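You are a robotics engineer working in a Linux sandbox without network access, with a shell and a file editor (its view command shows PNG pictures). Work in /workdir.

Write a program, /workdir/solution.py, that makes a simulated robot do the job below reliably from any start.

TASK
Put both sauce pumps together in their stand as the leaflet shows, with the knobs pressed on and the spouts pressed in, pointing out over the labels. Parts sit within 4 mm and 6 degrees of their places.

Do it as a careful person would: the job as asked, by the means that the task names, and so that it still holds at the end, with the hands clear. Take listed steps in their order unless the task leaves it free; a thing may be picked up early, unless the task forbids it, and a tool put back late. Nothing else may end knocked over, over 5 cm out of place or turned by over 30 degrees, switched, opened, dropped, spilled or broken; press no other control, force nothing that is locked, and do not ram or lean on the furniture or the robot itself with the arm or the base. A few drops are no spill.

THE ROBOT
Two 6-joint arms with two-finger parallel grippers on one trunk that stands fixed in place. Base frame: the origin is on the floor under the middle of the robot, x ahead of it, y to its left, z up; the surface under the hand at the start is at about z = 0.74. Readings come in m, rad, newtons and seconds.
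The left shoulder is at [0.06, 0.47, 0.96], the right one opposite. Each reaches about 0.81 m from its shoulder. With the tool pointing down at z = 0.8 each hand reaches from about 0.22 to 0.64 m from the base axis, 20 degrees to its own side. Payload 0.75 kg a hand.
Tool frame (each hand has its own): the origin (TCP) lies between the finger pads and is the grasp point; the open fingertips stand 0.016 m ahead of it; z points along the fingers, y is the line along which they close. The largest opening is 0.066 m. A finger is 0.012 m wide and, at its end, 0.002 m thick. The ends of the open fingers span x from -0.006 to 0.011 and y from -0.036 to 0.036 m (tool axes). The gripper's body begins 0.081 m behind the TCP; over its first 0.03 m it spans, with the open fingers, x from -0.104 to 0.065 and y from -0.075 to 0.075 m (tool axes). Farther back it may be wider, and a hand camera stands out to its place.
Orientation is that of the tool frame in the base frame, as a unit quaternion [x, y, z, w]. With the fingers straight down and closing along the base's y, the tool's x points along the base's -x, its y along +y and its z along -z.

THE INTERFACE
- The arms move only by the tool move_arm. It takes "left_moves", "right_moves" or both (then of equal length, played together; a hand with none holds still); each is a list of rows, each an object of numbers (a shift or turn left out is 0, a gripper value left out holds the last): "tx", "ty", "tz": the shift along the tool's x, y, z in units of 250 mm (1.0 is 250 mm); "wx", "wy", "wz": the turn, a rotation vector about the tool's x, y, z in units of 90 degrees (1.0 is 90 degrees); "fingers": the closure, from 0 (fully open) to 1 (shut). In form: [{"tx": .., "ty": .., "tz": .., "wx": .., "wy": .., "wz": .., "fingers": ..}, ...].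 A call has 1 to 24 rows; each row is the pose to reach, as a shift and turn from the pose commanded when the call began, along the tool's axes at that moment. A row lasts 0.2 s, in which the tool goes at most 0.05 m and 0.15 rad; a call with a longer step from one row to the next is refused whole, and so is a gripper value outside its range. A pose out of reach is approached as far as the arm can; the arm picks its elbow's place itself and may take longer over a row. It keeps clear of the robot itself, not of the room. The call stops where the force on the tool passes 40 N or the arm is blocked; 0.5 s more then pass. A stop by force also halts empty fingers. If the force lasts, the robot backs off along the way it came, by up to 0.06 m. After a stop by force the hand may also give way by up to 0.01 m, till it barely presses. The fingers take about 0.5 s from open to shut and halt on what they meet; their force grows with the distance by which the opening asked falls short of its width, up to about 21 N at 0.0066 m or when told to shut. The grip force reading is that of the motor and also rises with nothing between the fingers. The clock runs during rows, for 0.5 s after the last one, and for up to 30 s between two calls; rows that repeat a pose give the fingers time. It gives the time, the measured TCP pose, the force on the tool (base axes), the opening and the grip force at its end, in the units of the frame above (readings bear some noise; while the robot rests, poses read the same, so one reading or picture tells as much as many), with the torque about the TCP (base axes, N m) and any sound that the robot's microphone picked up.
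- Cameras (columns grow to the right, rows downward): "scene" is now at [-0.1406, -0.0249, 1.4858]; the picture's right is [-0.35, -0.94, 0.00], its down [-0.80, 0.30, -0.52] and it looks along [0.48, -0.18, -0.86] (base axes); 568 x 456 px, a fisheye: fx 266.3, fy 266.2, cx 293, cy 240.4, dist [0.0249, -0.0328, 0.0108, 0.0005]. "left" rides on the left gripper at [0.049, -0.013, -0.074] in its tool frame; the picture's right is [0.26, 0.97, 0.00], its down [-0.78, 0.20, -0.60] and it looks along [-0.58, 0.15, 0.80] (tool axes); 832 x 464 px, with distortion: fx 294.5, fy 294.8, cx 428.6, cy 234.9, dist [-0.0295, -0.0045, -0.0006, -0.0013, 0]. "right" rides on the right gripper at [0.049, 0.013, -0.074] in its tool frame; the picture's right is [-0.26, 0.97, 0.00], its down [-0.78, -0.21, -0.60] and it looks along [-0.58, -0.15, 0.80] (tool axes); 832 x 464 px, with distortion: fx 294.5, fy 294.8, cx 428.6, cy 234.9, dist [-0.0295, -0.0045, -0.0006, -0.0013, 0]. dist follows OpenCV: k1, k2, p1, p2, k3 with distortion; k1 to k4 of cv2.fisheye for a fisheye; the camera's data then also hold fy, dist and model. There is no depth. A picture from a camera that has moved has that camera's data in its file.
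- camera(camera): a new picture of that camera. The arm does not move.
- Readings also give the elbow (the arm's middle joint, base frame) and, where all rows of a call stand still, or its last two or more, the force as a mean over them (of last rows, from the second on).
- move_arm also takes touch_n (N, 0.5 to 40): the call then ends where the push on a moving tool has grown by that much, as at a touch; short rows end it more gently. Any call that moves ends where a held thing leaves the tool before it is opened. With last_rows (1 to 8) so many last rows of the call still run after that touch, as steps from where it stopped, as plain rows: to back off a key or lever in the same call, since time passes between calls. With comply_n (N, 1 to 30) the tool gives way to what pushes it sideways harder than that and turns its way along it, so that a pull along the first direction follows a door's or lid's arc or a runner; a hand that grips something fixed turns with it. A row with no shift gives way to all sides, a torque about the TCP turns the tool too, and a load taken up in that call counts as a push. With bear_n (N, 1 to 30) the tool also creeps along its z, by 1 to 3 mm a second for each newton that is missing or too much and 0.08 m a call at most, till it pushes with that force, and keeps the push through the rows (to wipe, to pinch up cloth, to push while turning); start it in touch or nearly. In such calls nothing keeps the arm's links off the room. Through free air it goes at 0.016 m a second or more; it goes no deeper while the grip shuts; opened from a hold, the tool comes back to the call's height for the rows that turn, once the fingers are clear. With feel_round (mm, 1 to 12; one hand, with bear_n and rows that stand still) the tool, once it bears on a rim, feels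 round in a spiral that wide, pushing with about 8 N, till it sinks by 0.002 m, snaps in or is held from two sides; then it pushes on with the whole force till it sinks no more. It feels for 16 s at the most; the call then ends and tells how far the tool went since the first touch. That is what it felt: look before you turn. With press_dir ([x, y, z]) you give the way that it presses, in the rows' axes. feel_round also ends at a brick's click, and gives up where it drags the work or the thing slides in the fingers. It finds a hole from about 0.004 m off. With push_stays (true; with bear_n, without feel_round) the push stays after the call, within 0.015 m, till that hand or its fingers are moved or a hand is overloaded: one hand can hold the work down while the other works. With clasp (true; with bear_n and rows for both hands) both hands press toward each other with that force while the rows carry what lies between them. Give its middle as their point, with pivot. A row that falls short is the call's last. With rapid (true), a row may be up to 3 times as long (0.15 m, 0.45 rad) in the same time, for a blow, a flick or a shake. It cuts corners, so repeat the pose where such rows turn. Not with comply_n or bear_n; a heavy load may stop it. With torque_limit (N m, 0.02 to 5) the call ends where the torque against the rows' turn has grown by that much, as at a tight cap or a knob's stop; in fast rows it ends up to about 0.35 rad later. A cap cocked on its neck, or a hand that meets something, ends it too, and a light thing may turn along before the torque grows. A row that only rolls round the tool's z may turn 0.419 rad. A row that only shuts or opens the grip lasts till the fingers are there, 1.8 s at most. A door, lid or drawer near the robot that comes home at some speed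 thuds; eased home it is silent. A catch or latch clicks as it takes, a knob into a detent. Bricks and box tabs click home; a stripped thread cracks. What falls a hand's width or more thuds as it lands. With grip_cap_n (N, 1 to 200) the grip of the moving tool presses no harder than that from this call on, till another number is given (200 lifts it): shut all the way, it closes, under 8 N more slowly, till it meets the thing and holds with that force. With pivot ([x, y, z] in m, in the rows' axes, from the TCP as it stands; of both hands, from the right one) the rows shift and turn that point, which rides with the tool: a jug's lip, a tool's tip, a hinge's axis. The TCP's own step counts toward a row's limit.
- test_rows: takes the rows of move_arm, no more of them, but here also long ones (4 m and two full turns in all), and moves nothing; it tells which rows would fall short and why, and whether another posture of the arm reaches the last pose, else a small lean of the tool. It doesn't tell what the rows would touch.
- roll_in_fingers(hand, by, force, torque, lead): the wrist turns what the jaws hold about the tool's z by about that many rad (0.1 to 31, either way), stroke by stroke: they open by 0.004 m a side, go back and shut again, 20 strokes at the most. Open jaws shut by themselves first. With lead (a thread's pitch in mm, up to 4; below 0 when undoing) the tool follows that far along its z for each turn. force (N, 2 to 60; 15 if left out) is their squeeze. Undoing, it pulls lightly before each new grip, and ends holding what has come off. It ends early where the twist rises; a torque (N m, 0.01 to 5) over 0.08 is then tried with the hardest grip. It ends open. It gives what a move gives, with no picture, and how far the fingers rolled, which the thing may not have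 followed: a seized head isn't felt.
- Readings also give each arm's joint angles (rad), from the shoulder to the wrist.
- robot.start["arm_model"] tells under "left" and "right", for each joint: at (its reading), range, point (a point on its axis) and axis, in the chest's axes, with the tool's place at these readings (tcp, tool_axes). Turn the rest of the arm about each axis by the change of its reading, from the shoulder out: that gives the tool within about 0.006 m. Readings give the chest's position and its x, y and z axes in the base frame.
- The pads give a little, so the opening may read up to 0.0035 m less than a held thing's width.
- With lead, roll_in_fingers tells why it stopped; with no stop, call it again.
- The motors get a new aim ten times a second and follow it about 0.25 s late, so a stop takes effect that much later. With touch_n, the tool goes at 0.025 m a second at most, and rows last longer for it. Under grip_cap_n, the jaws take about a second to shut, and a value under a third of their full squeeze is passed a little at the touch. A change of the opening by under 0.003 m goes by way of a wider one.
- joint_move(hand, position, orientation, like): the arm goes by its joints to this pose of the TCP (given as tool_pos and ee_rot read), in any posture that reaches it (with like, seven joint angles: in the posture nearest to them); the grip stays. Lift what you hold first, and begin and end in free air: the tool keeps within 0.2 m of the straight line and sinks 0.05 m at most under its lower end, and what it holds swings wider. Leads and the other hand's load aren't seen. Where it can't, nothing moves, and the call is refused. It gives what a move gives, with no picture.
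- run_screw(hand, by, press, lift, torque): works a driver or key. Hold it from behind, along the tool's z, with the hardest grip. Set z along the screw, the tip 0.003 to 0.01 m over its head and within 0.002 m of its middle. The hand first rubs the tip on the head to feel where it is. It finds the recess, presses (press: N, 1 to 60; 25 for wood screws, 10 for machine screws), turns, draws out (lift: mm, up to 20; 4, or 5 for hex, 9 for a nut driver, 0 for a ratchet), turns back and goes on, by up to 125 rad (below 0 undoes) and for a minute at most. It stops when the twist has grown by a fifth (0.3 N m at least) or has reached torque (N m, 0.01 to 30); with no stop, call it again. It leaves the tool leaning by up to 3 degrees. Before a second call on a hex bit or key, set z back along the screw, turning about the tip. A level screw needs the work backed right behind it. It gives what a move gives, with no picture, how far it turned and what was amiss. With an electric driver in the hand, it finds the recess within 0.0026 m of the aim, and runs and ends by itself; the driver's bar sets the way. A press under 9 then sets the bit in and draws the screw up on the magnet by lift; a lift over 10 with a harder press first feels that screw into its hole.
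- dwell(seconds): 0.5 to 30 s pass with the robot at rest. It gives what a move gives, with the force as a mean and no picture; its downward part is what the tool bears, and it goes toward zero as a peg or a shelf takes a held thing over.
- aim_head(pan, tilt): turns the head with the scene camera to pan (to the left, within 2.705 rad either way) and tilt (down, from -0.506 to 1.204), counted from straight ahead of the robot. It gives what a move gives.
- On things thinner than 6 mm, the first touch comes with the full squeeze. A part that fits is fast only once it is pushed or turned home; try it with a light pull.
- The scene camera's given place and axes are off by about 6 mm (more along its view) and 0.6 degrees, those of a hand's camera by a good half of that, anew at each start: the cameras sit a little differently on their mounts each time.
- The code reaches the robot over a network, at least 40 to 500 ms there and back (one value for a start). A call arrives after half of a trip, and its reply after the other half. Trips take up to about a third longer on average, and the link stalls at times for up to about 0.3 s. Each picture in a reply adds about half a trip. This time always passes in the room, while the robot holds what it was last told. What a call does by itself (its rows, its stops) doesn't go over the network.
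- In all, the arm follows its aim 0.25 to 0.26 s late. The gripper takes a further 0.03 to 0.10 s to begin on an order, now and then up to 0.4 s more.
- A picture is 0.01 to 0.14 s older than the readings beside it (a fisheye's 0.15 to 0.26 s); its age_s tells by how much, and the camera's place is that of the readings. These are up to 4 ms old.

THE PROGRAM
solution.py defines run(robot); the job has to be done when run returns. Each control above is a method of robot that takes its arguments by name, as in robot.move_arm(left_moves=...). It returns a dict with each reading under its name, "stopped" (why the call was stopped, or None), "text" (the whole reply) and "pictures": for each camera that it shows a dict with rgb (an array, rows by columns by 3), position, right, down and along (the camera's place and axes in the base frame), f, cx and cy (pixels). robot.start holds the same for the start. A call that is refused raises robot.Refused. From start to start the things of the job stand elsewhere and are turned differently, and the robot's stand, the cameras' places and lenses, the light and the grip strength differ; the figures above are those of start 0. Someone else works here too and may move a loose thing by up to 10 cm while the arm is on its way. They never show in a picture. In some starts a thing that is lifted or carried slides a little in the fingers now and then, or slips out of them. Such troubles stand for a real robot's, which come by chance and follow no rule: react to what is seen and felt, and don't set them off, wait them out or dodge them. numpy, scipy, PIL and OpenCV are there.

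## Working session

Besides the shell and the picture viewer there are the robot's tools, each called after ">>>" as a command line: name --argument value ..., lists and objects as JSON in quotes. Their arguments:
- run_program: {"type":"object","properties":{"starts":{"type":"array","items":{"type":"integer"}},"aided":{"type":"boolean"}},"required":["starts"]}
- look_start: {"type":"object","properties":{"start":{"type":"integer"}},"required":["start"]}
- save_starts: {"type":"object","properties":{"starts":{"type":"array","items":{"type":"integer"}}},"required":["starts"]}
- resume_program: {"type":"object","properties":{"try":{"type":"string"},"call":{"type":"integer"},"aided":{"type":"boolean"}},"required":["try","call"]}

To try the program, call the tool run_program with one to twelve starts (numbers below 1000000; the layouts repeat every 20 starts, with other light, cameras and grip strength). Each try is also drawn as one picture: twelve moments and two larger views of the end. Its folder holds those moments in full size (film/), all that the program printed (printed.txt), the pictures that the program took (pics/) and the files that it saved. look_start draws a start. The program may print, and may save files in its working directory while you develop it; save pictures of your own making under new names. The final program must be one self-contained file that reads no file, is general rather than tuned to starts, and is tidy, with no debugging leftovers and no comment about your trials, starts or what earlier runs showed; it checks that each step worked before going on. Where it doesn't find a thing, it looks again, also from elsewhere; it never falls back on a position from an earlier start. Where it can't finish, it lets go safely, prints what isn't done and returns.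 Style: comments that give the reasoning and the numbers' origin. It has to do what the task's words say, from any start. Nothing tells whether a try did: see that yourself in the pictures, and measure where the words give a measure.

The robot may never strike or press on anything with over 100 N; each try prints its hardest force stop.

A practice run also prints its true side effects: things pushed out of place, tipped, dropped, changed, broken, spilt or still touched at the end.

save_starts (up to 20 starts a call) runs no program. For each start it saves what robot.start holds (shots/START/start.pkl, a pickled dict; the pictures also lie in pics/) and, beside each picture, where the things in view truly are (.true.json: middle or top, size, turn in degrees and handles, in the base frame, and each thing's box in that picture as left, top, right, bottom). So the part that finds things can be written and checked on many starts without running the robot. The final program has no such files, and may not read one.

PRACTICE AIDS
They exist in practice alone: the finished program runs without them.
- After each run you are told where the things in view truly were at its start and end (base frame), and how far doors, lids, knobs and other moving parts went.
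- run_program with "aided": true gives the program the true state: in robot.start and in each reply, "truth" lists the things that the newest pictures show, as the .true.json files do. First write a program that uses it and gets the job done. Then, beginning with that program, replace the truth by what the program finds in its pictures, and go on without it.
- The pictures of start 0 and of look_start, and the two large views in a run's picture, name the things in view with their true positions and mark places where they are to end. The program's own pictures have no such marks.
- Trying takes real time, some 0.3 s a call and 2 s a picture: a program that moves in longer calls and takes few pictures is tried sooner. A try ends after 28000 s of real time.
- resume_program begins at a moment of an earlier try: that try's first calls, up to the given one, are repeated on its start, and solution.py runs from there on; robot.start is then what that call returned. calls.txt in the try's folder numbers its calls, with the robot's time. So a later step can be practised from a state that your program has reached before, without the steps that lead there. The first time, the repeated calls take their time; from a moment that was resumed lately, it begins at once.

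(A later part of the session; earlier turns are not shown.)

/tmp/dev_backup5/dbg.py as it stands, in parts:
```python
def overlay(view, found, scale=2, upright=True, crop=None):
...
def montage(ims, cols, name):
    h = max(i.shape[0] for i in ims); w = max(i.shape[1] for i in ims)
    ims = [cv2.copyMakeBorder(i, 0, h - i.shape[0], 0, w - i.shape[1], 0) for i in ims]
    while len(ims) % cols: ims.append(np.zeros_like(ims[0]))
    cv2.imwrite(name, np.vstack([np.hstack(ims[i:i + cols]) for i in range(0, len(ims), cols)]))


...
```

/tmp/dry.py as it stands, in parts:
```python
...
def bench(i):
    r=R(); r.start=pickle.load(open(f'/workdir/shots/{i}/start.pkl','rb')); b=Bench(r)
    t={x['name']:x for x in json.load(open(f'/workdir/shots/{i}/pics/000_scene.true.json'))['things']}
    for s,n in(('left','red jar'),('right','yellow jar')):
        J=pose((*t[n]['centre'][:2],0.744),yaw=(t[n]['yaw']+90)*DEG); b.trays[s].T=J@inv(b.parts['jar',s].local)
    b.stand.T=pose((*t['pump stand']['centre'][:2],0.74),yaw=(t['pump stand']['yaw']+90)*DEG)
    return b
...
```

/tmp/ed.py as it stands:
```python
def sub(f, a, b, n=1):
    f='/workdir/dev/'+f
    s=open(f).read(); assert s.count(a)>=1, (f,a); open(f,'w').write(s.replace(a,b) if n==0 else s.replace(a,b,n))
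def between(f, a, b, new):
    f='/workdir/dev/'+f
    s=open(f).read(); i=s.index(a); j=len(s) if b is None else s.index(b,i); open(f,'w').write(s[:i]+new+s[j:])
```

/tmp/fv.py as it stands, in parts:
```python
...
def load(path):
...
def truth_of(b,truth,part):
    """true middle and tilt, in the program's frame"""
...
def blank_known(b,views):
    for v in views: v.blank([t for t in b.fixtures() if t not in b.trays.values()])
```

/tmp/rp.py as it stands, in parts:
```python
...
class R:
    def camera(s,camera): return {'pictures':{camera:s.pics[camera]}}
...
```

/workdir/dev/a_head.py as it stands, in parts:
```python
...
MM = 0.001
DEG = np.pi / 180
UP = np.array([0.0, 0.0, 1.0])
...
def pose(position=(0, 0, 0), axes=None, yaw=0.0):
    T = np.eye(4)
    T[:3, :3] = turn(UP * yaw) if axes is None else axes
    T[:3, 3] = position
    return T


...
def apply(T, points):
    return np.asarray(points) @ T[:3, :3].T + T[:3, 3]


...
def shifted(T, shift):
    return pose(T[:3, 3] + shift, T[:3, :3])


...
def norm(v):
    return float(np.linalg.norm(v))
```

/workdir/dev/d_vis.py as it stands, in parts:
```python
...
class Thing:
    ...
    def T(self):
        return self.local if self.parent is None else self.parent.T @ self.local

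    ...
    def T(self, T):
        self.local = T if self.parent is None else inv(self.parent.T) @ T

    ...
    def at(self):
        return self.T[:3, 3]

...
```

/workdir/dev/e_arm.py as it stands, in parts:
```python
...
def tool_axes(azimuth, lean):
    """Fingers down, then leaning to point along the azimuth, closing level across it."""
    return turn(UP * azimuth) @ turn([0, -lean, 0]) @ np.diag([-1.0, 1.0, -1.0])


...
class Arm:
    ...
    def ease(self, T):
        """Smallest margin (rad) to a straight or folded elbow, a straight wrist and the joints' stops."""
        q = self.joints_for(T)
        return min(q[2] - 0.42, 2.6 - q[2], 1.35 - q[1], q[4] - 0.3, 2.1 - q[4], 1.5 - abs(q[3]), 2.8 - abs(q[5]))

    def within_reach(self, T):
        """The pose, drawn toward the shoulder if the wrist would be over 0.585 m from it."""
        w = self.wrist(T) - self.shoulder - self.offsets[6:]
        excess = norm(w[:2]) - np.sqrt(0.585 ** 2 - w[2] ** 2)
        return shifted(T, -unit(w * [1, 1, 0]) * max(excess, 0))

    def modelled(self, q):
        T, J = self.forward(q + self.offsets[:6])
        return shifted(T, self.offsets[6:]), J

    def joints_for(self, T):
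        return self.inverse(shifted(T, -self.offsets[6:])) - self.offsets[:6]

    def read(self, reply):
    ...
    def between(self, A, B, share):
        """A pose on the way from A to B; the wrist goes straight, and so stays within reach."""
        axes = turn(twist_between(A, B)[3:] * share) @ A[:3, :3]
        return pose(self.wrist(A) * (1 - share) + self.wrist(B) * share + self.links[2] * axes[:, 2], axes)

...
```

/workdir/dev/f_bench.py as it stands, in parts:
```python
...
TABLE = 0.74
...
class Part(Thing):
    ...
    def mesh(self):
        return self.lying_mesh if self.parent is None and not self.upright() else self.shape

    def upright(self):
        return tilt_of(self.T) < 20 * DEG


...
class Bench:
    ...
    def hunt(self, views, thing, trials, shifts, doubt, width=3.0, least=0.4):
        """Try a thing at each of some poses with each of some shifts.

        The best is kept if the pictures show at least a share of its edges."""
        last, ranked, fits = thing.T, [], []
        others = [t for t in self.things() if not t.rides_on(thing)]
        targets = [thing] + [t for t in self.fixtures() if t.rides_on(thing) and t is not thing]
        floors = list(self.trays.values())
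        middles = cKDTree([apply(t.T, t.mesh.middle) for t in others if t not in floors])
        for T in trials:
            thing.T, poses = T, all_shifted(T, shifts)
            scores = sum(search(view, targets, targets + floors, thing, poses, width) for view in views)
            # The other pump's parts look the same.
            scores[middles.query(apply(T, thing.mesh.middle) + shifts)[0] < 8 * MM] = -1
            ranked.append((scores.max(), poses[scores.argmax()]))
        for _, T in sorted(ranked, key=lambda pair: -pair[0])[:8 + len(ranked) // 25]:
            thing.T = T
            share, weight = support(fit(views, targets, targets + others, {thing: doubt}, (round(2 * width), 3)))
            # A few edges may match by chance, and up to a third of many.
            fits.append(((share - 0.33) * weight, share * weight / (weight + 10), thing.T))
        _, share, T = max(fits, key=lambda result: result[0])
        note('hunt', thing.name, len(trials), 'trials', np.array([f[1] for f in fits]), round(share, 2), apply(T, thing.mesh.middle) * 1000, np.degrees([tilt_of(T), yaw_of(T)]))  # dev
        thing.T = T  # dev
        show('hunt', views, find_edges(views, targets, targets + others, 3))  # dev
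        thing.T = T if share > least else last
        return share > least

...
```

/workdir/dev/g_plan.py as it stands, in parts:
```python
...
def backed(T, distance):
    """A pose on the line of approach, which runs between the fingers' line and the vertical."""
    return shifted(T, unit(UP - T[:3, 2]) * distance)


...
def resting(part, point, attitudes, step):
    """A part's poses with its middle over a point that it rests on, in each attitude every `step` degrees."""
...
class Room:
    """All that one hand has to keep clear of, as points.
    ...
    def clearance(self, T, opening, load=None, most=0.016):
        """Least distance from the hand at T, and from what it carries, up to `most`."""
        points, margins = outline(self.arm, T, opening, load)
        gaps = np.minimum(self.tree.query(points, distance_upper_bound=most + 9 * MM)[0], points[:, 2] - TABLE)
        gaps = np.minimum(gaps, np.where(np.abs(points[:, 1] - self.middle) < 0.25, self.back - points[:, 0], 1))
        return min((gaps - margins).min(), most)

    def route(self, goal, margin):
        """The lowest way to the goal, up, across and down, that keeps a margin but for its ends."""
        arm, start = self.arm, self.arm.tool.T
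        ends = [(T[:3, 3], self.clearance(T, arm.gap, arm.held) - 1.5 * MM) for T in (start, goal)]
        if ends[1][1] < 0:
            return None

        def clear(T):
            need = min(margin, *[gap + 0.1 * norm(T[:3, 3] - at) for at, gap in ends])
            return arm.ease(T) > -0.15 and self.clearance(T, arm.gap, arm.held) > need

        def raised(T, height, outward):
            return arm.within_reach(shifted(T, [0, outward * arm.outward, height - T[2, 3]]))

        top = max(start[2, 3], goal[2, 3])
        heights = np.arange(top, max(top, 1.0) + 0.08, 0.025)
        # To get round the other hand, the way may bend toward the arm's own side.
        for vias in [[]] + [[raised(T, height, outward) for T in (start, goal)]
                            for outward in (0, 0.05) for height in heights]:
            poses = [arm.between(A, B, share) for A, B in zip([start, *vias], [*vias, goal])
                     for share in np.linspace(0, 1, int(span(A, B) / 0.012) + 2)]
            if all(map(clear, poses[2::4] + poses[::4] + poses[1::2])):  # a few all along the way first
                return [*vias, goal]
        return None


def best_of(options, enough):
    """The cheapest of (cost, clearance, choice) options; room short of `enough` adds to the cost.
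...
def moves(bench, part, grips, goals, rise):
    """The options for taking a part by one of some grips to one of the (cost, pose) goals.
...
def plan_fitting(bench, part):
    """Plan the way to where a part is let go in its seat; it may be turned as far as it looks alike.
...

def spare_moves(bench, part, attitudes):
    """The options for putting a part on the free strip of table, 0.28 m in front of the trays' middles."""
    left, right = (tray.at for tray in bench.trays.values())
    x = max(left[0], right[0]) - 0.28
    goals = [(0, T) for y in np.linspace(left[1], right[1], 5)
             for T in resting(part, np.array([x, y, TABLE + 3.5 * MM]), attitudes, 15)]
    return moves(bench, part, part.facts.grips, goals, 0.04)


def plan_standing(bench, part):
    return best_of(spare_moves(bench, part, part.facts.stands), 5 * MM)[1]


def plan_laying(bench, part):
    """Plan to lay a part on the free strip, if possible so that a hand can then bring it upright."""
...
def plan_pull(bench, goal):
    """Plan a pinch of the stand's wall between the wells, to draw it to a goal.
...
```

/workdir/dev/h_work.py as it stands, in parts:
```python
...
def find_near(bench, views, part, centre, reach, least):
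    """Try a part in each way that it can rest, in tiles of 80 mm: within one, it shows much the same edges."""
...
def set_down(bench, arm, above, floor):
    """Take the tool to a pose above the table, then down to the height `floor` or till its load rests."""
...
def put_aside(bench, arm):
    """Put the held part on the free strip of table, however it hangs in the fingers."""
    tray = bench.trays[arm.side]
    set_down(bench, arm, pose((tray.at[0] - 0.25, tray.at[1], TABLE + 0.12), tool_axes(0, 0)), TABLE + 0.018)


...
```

View /workdir/start0/pics/000_scene.png

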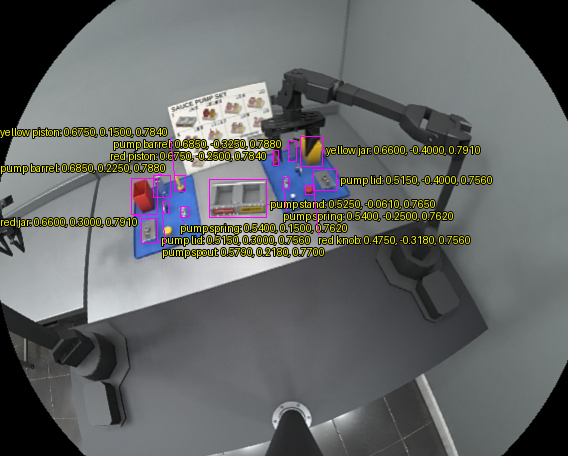

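```bash
cd /workdir; export OMP_NUM_THREADS=1; python - <<'E'
import sys; sys.path.insert(0,'/tmp')
from ed import *
G='g_plan.py'
sub(G,'''        return min((gaps - margins).min(), most)''','''        # The robot keeps its hands off the platform that carries its arms; test_rows tells these bounds.
        gaps = np.minimum(gaps, np.maximum(points[:, 0] - 0.175, points[:, 2] - 0.835))
        return min((gaps - margins).min(), most)''')
sub('e_arm.py','2.6 - q[2]','2.5 - q[2]')
between(G,'def spare_moves(','def plan_standing(','''def spare_spots(bench):
    """Places on the free strip of table, 65 mm in front of the trays."""
    return [apply(tray.T, [-0.23, y, -4 * MM]) for tray in bench.trays.values() for y in (0, -0.07, 0.07)]


def spare_moves(bench, part, attitudes):
    """The options for putting a part on the free strip."""
    goals = [(0, T) for spot in spare_spots(bench) for T in resting(part, spot + UP * 3.5 * MM, attitudes, 15)]
    return moves(bench, part, part.facts.grips, goals, 0.04)


''')
sub('h_work.py','''    tray = bench.trays[arm.side]
    set_down(bench, arm, pose((tray.at[0] - 0.25, tray.at[1], TABLE + 0.12), tool_axes(0, 0)), TABLE + 0.018)''','''    spot = min(spare_spots(bench), key=lambda spot: norm(spot - arm.shoulder))
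    set_down(bench, arm, pose(spot + UP * 0.12, tool_axes(0, 0)), TABLE + 0.018)''')
open('/tmp/fv.py','a').write('''
def at_call(run,call):
    """bench as at a call: things from the last views, arms from the log"""
    f=[f for f in sorted(glob.glob(f'/workdir/runs/{run}/views*.pkl')) if int(f[-8:-4])<=call][-1]
    b,views,point,truth=load(f); st=pickle.load(open([s for s in sorted(glob.glob(f'/workdir/runs/{run}/state*.pkl')) if int(s[-8:-4])<=call][-1],'rb'))
    r=[r for c,n,k,r in pickle.load(open(f'/workdir/runs/{run}/log.pkl','rb')) if c<=call and 'left_tool_pos' in r][-1]
    for s,a in b.arms.items(): a.offsets=st['arms'][s]['offsets']; a.camera.local=st['arms'][s]['cam']; a.read(r)
    part=[p for p in b.parts.values() if p.lost][0]
    return b,views,point,truth,part
def al(T): return 'az %4.0f lean %2.0f'%(np.arctan2(-T[0,1],T[1,1])/DEG,np.arccos(-T[2,2])/DEG)
''')
E
cat > /tmp/f6.py <<'E'
exec(open('/tmp/fv.py').read())
b,views,point,truth,part=at_call('024_start45',377); blank_known(b,views); print(find_near(b,views,part,point,0,.6)); part.lost=False
p=plan_standing(b,part); a=p.arm; T=a.within_reach(backed(part.T@p.hold,.06)); room=Room(b,a)
print(a.side,al(a.tool.T),a.q,'->',al(T),a.joints_for(T),room.clearance(T,a.gap),room.route(T,.004) is not None, al(p.goal@p.hold),p.goal[:3,3])
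print([round(a.ease(a.between(a.tool.T,T,s)),2) for s in np.linspace(0,1,12)],[round(room.clearance(a.between(a.tool.T,T,s),a.gap)*1000) for s in np.linspace(0,1,12)])
b,views,point,truth,part=at_call('024_start46',304); V=1; print(point,len(views),truth_of(b,truth,part))
ims=[overlay(v,[],.8) for v in views]; montage(ims,2,'/tmp/m.png')
E
python /tmp/f6.py; ls runs/024_start46/views*; grep -h "hunt spring" runs/024_start46/notes.txt | sed 's/ t=[0-9]* r=[0-9]*//; s/ of the//g; s/ pump//g; s/ trials \[[^]]*\]//' | tail -9
```

```text
True
left az  -94 lean 31 [-0.58  0.42  2.04 -0.91  0.6   1.85] -> az  102 lean 30 [-0.81  0.5   1.99 -0.98  0.42 -1.7 ] 0.016 False az -135 lean 68 [0.34 0.16 0.74]
[np.float64(0.3), np.float64(0.29), np.float64(0.27), np.float64(0.23), np.float64(-0.02), np.float64(-0.26), np.float64(-0.18), np.float64(0.07), np.float64(0.17), np.float64(0.15), np.float64(0.13), np.float64(0.12)] [16, 16, 16, 16, 16, 16, 16, 16, 16, 16, 16, 16]
[ 0.28 -0.04  0.74] 3 (array([0., 0., 0.]), -1)
runs/024_start46/views0272.pkl
runs/024_start46/views0303.pkl
runs/024_start46/views0309.pkl
runs/024_start46/views0315.pkl
runs/024_start46/views0320.pkl
[303] hunt spring yellow 27 0.35 [248.16 -25.69 751.79] [90.23 75.62]
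[303] hunt spring yellow 450 0.08 [237.24  44.45 767.98] [ 0.95 -0.01]
[309] hunt spring yellow 50 0.12 [ 588.42 -309.08  757.4 ] [ 89.19 118.7 ]
[309] hunt spring yellow 450 0.0 [ 591.83 -234.82  761.7 ] [0.51 0.  ]
[315] hunt spring yellow 50 0.0 [366.09 -75.92 768.  ] [0. 0.]
[315] hunt spring yellow 450 0.0 [ 477.99 -103.82  758.  ] [ 0. -0.]
[320] hunt spring yellow 50 0.08 [551.56   0.64 768.28] [1.56 0.11]
[320] hunt spring yellow 450 0.38 [456.11 -46.68 758.28] [1.62 0.17]
[320] hunt spring yellow 1 0.44 [456.08 -45.78 757.39] [2.45 0.23]
```

View /tmp/m.png

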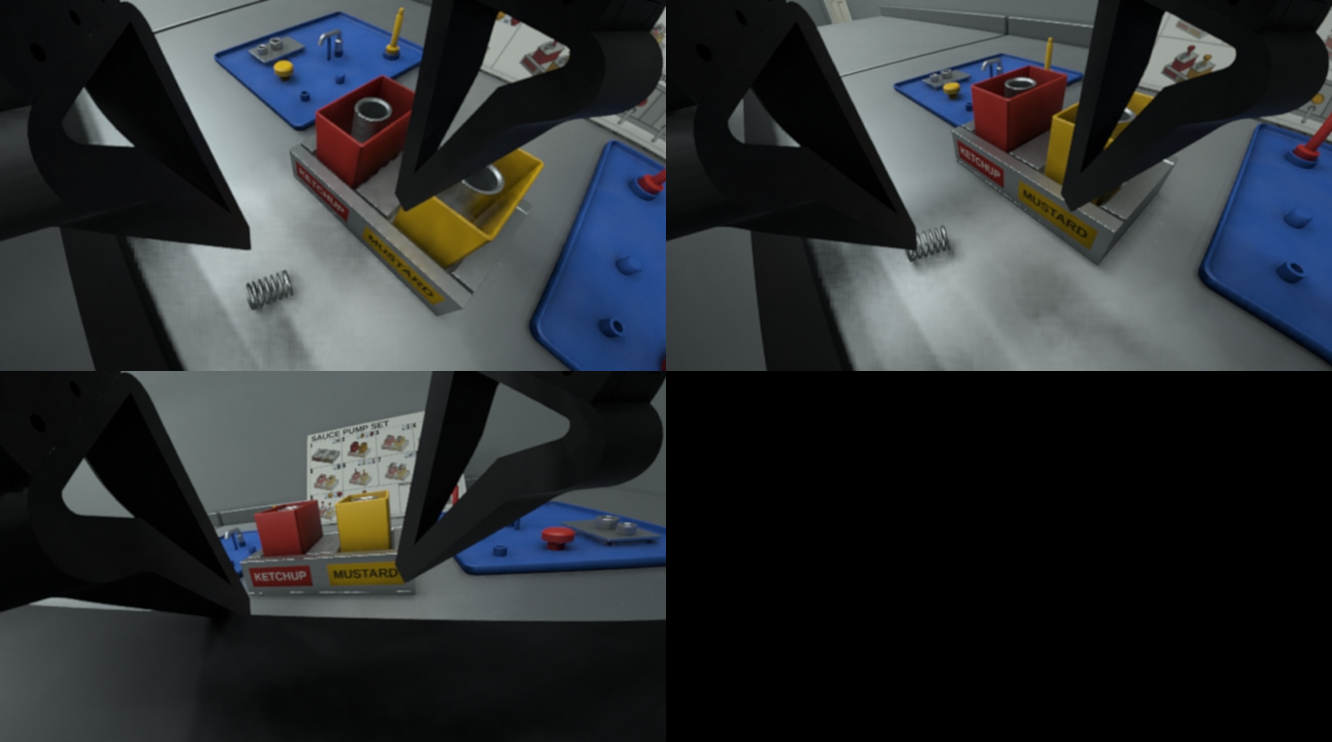

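```bash
cd /workdir; export OMP_NUM_THREADS=1; python - <<'E'
import sys; sys.path.insert(0,'/tmp')
from ed import *
G='g_plan.py'
sub(G,'''        for vias in [[]] + [[raised(T, height, outward) for T in (start, goal)]
                            for outward in (0, 0.05) for height in heights]:
''','''        arches = [[raised(T, height, outward) for T in (start, goal)] for outward in (0, 0.05) for height in heights]
        # Where the tool's shortest turn leads the wrist past its limits, the joints' halfway angles do not.
        detours = [[A, arm.modelled((arm.joints_for(A) + arm.joints_for(B)) / 2)[0], B] for A, B in arches]
        for vias in [[], *arches, *detours]:
''')
F='f_bench.py'
sub(F,'''        middles = cKDTree([apply(t.T, t.mesh.middle) for t in others if t not in floors])
''','')
sub(F,'''            # The other pump's parts look the same.
            scores[middles.query(apply(T, thing.mesh.middle) + shifts)[0] < 8 * MM] = -1
''','')
E
python /tmp/f6.py | head -2; (timeout 570 python /tmp/cov.py barrel,spring,piston 8 1 1 > /tmp/o0 2>&1 & timeout 570 python /tmp/cov.py knob,spout 8 1 > /tmp/o1 2>&1; wait); cat /tmp/o0 /tmp/o1
```

```text
True
left az  -94 lean 31 [-0.58  0.42  2.04 -0.91  0.6   1.85] -> az  102 lean 30 [-0.81  0.5   1.99 -0.98  0.42 -1.7 ] 0.016 True az -135 lean 68 [0.34 0.16 0.74]
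barrel {'SF': 6, 'LSF': 2} 14s each
spring {'SF': 6, 'LSF': 2} 8s each
   piston 5 left LLLL [ 41.32 -41.54  10.42] tilt 98 axis az 162
piston {'LLLL': 1, 'LSF': 4, 'SF': 2, 'LLSF': 1} 23s each
   knob 3 left LLLL [-69.38  35.27  16.  ] tilt 90 axis az -169
knob {'LSF': 3, 'SF': 4, 'LLLL': 1} 41s each
   spout 4 right LLLL [ 1.57 45.75  7.45] tilt 94 axis az -139
   spout 3 left LLLL [  9.97 -73.68   7.45] tilt 94 axis az 50
   spout 0 right - [60.39 15.71  7.45] tilt 94 axis az 30
spout {'LLF': 1, 'LLLL': 2, 'LF': 2, 'F': 1, 'LLLF': 1, '-': 1} 21s each
```

```bash
cd /workdir; export OMP_NUM_THREADS=1; python - <<'E'
import sys; sys.path.insert(0,'/tmp')
from ed import *
G='g_plan.py'
between(G,'def plan_laying(','def plan_pull(','''def plan_laying(bench, part):
    """Plan to lay a part on the free strip, if possible so that a hand can then bring it upright."""
    options, plans = spare_moves(bench, part, part.facts.lies), []
    # What would come next is planned on a copy of the bench, with a copy of the part.
    later, twin = copy.copy(bench), copy.copy(part)
    later.parts, twin.parent = bench.parts | {(part.kind, part.side): twin}, None
    while len(plans) < 25 and (plan := best_of(options, 5 * MM)[1]):
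        plans.append(plan)
        twin.local = shifted(plan.goal, -UP * 3.5 * MM)
        if plan_fitting(later, twin) or plan_standing(later, twin):
            break
        telling = slice(0 if part.facts.turns else 2, 3)  # of a round part's axes, only its own
        options = [option for option in options if norm((option[2].goal - plan.goal)[:3, telling]) > 0.4]
    return plans[-1] if plans else None


''')
E
(timeout 570 python /tmp/cov.py spout,piston 8 1 > /tmp/o0 2>&1 & timeout 570 python /tmp/cov.py knob,spout 8 1 > /tmp/o1 2>&1; wait); cat /tmp/o0 /tmp/o1
```

```text
   spout 1 left LLLL [24.98 88.46  7.45] tilt 94 axis az -45
   spout 2 right LLLL [119.96  26.33   7.45] tilt 94 axis az 101
   spout 0 right LLLL [-5.25  3.76  7.45] tilt 94 axis az 94
   spout 5 right - [-0.43 44.45  7.45] tilt 94 axis az -141
spout {'LF': 3, 'LLF': 1, 'LLLL': 3, '-': 1} 33s each
piston {'LSF': 6, 'SF': 2} 20s each
knob {'LSF': 4, 'SF': 4} 44s each
   spout 4 right LLLL [ 1.57 45.75  7.45] tilt 94 axis az -139
   spout 3 left LLLL [  9.97 -73.68   7.45] tilt 94 axis az 50
   spout 0 right - [60.39 15.71  7.45] tilt 94 axis az 30
spout {'LLF': 1, 'LLLL': 2, 'LF': 2, 'F': 1, 'LLLF': 1, '-': 1} 24s each
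```

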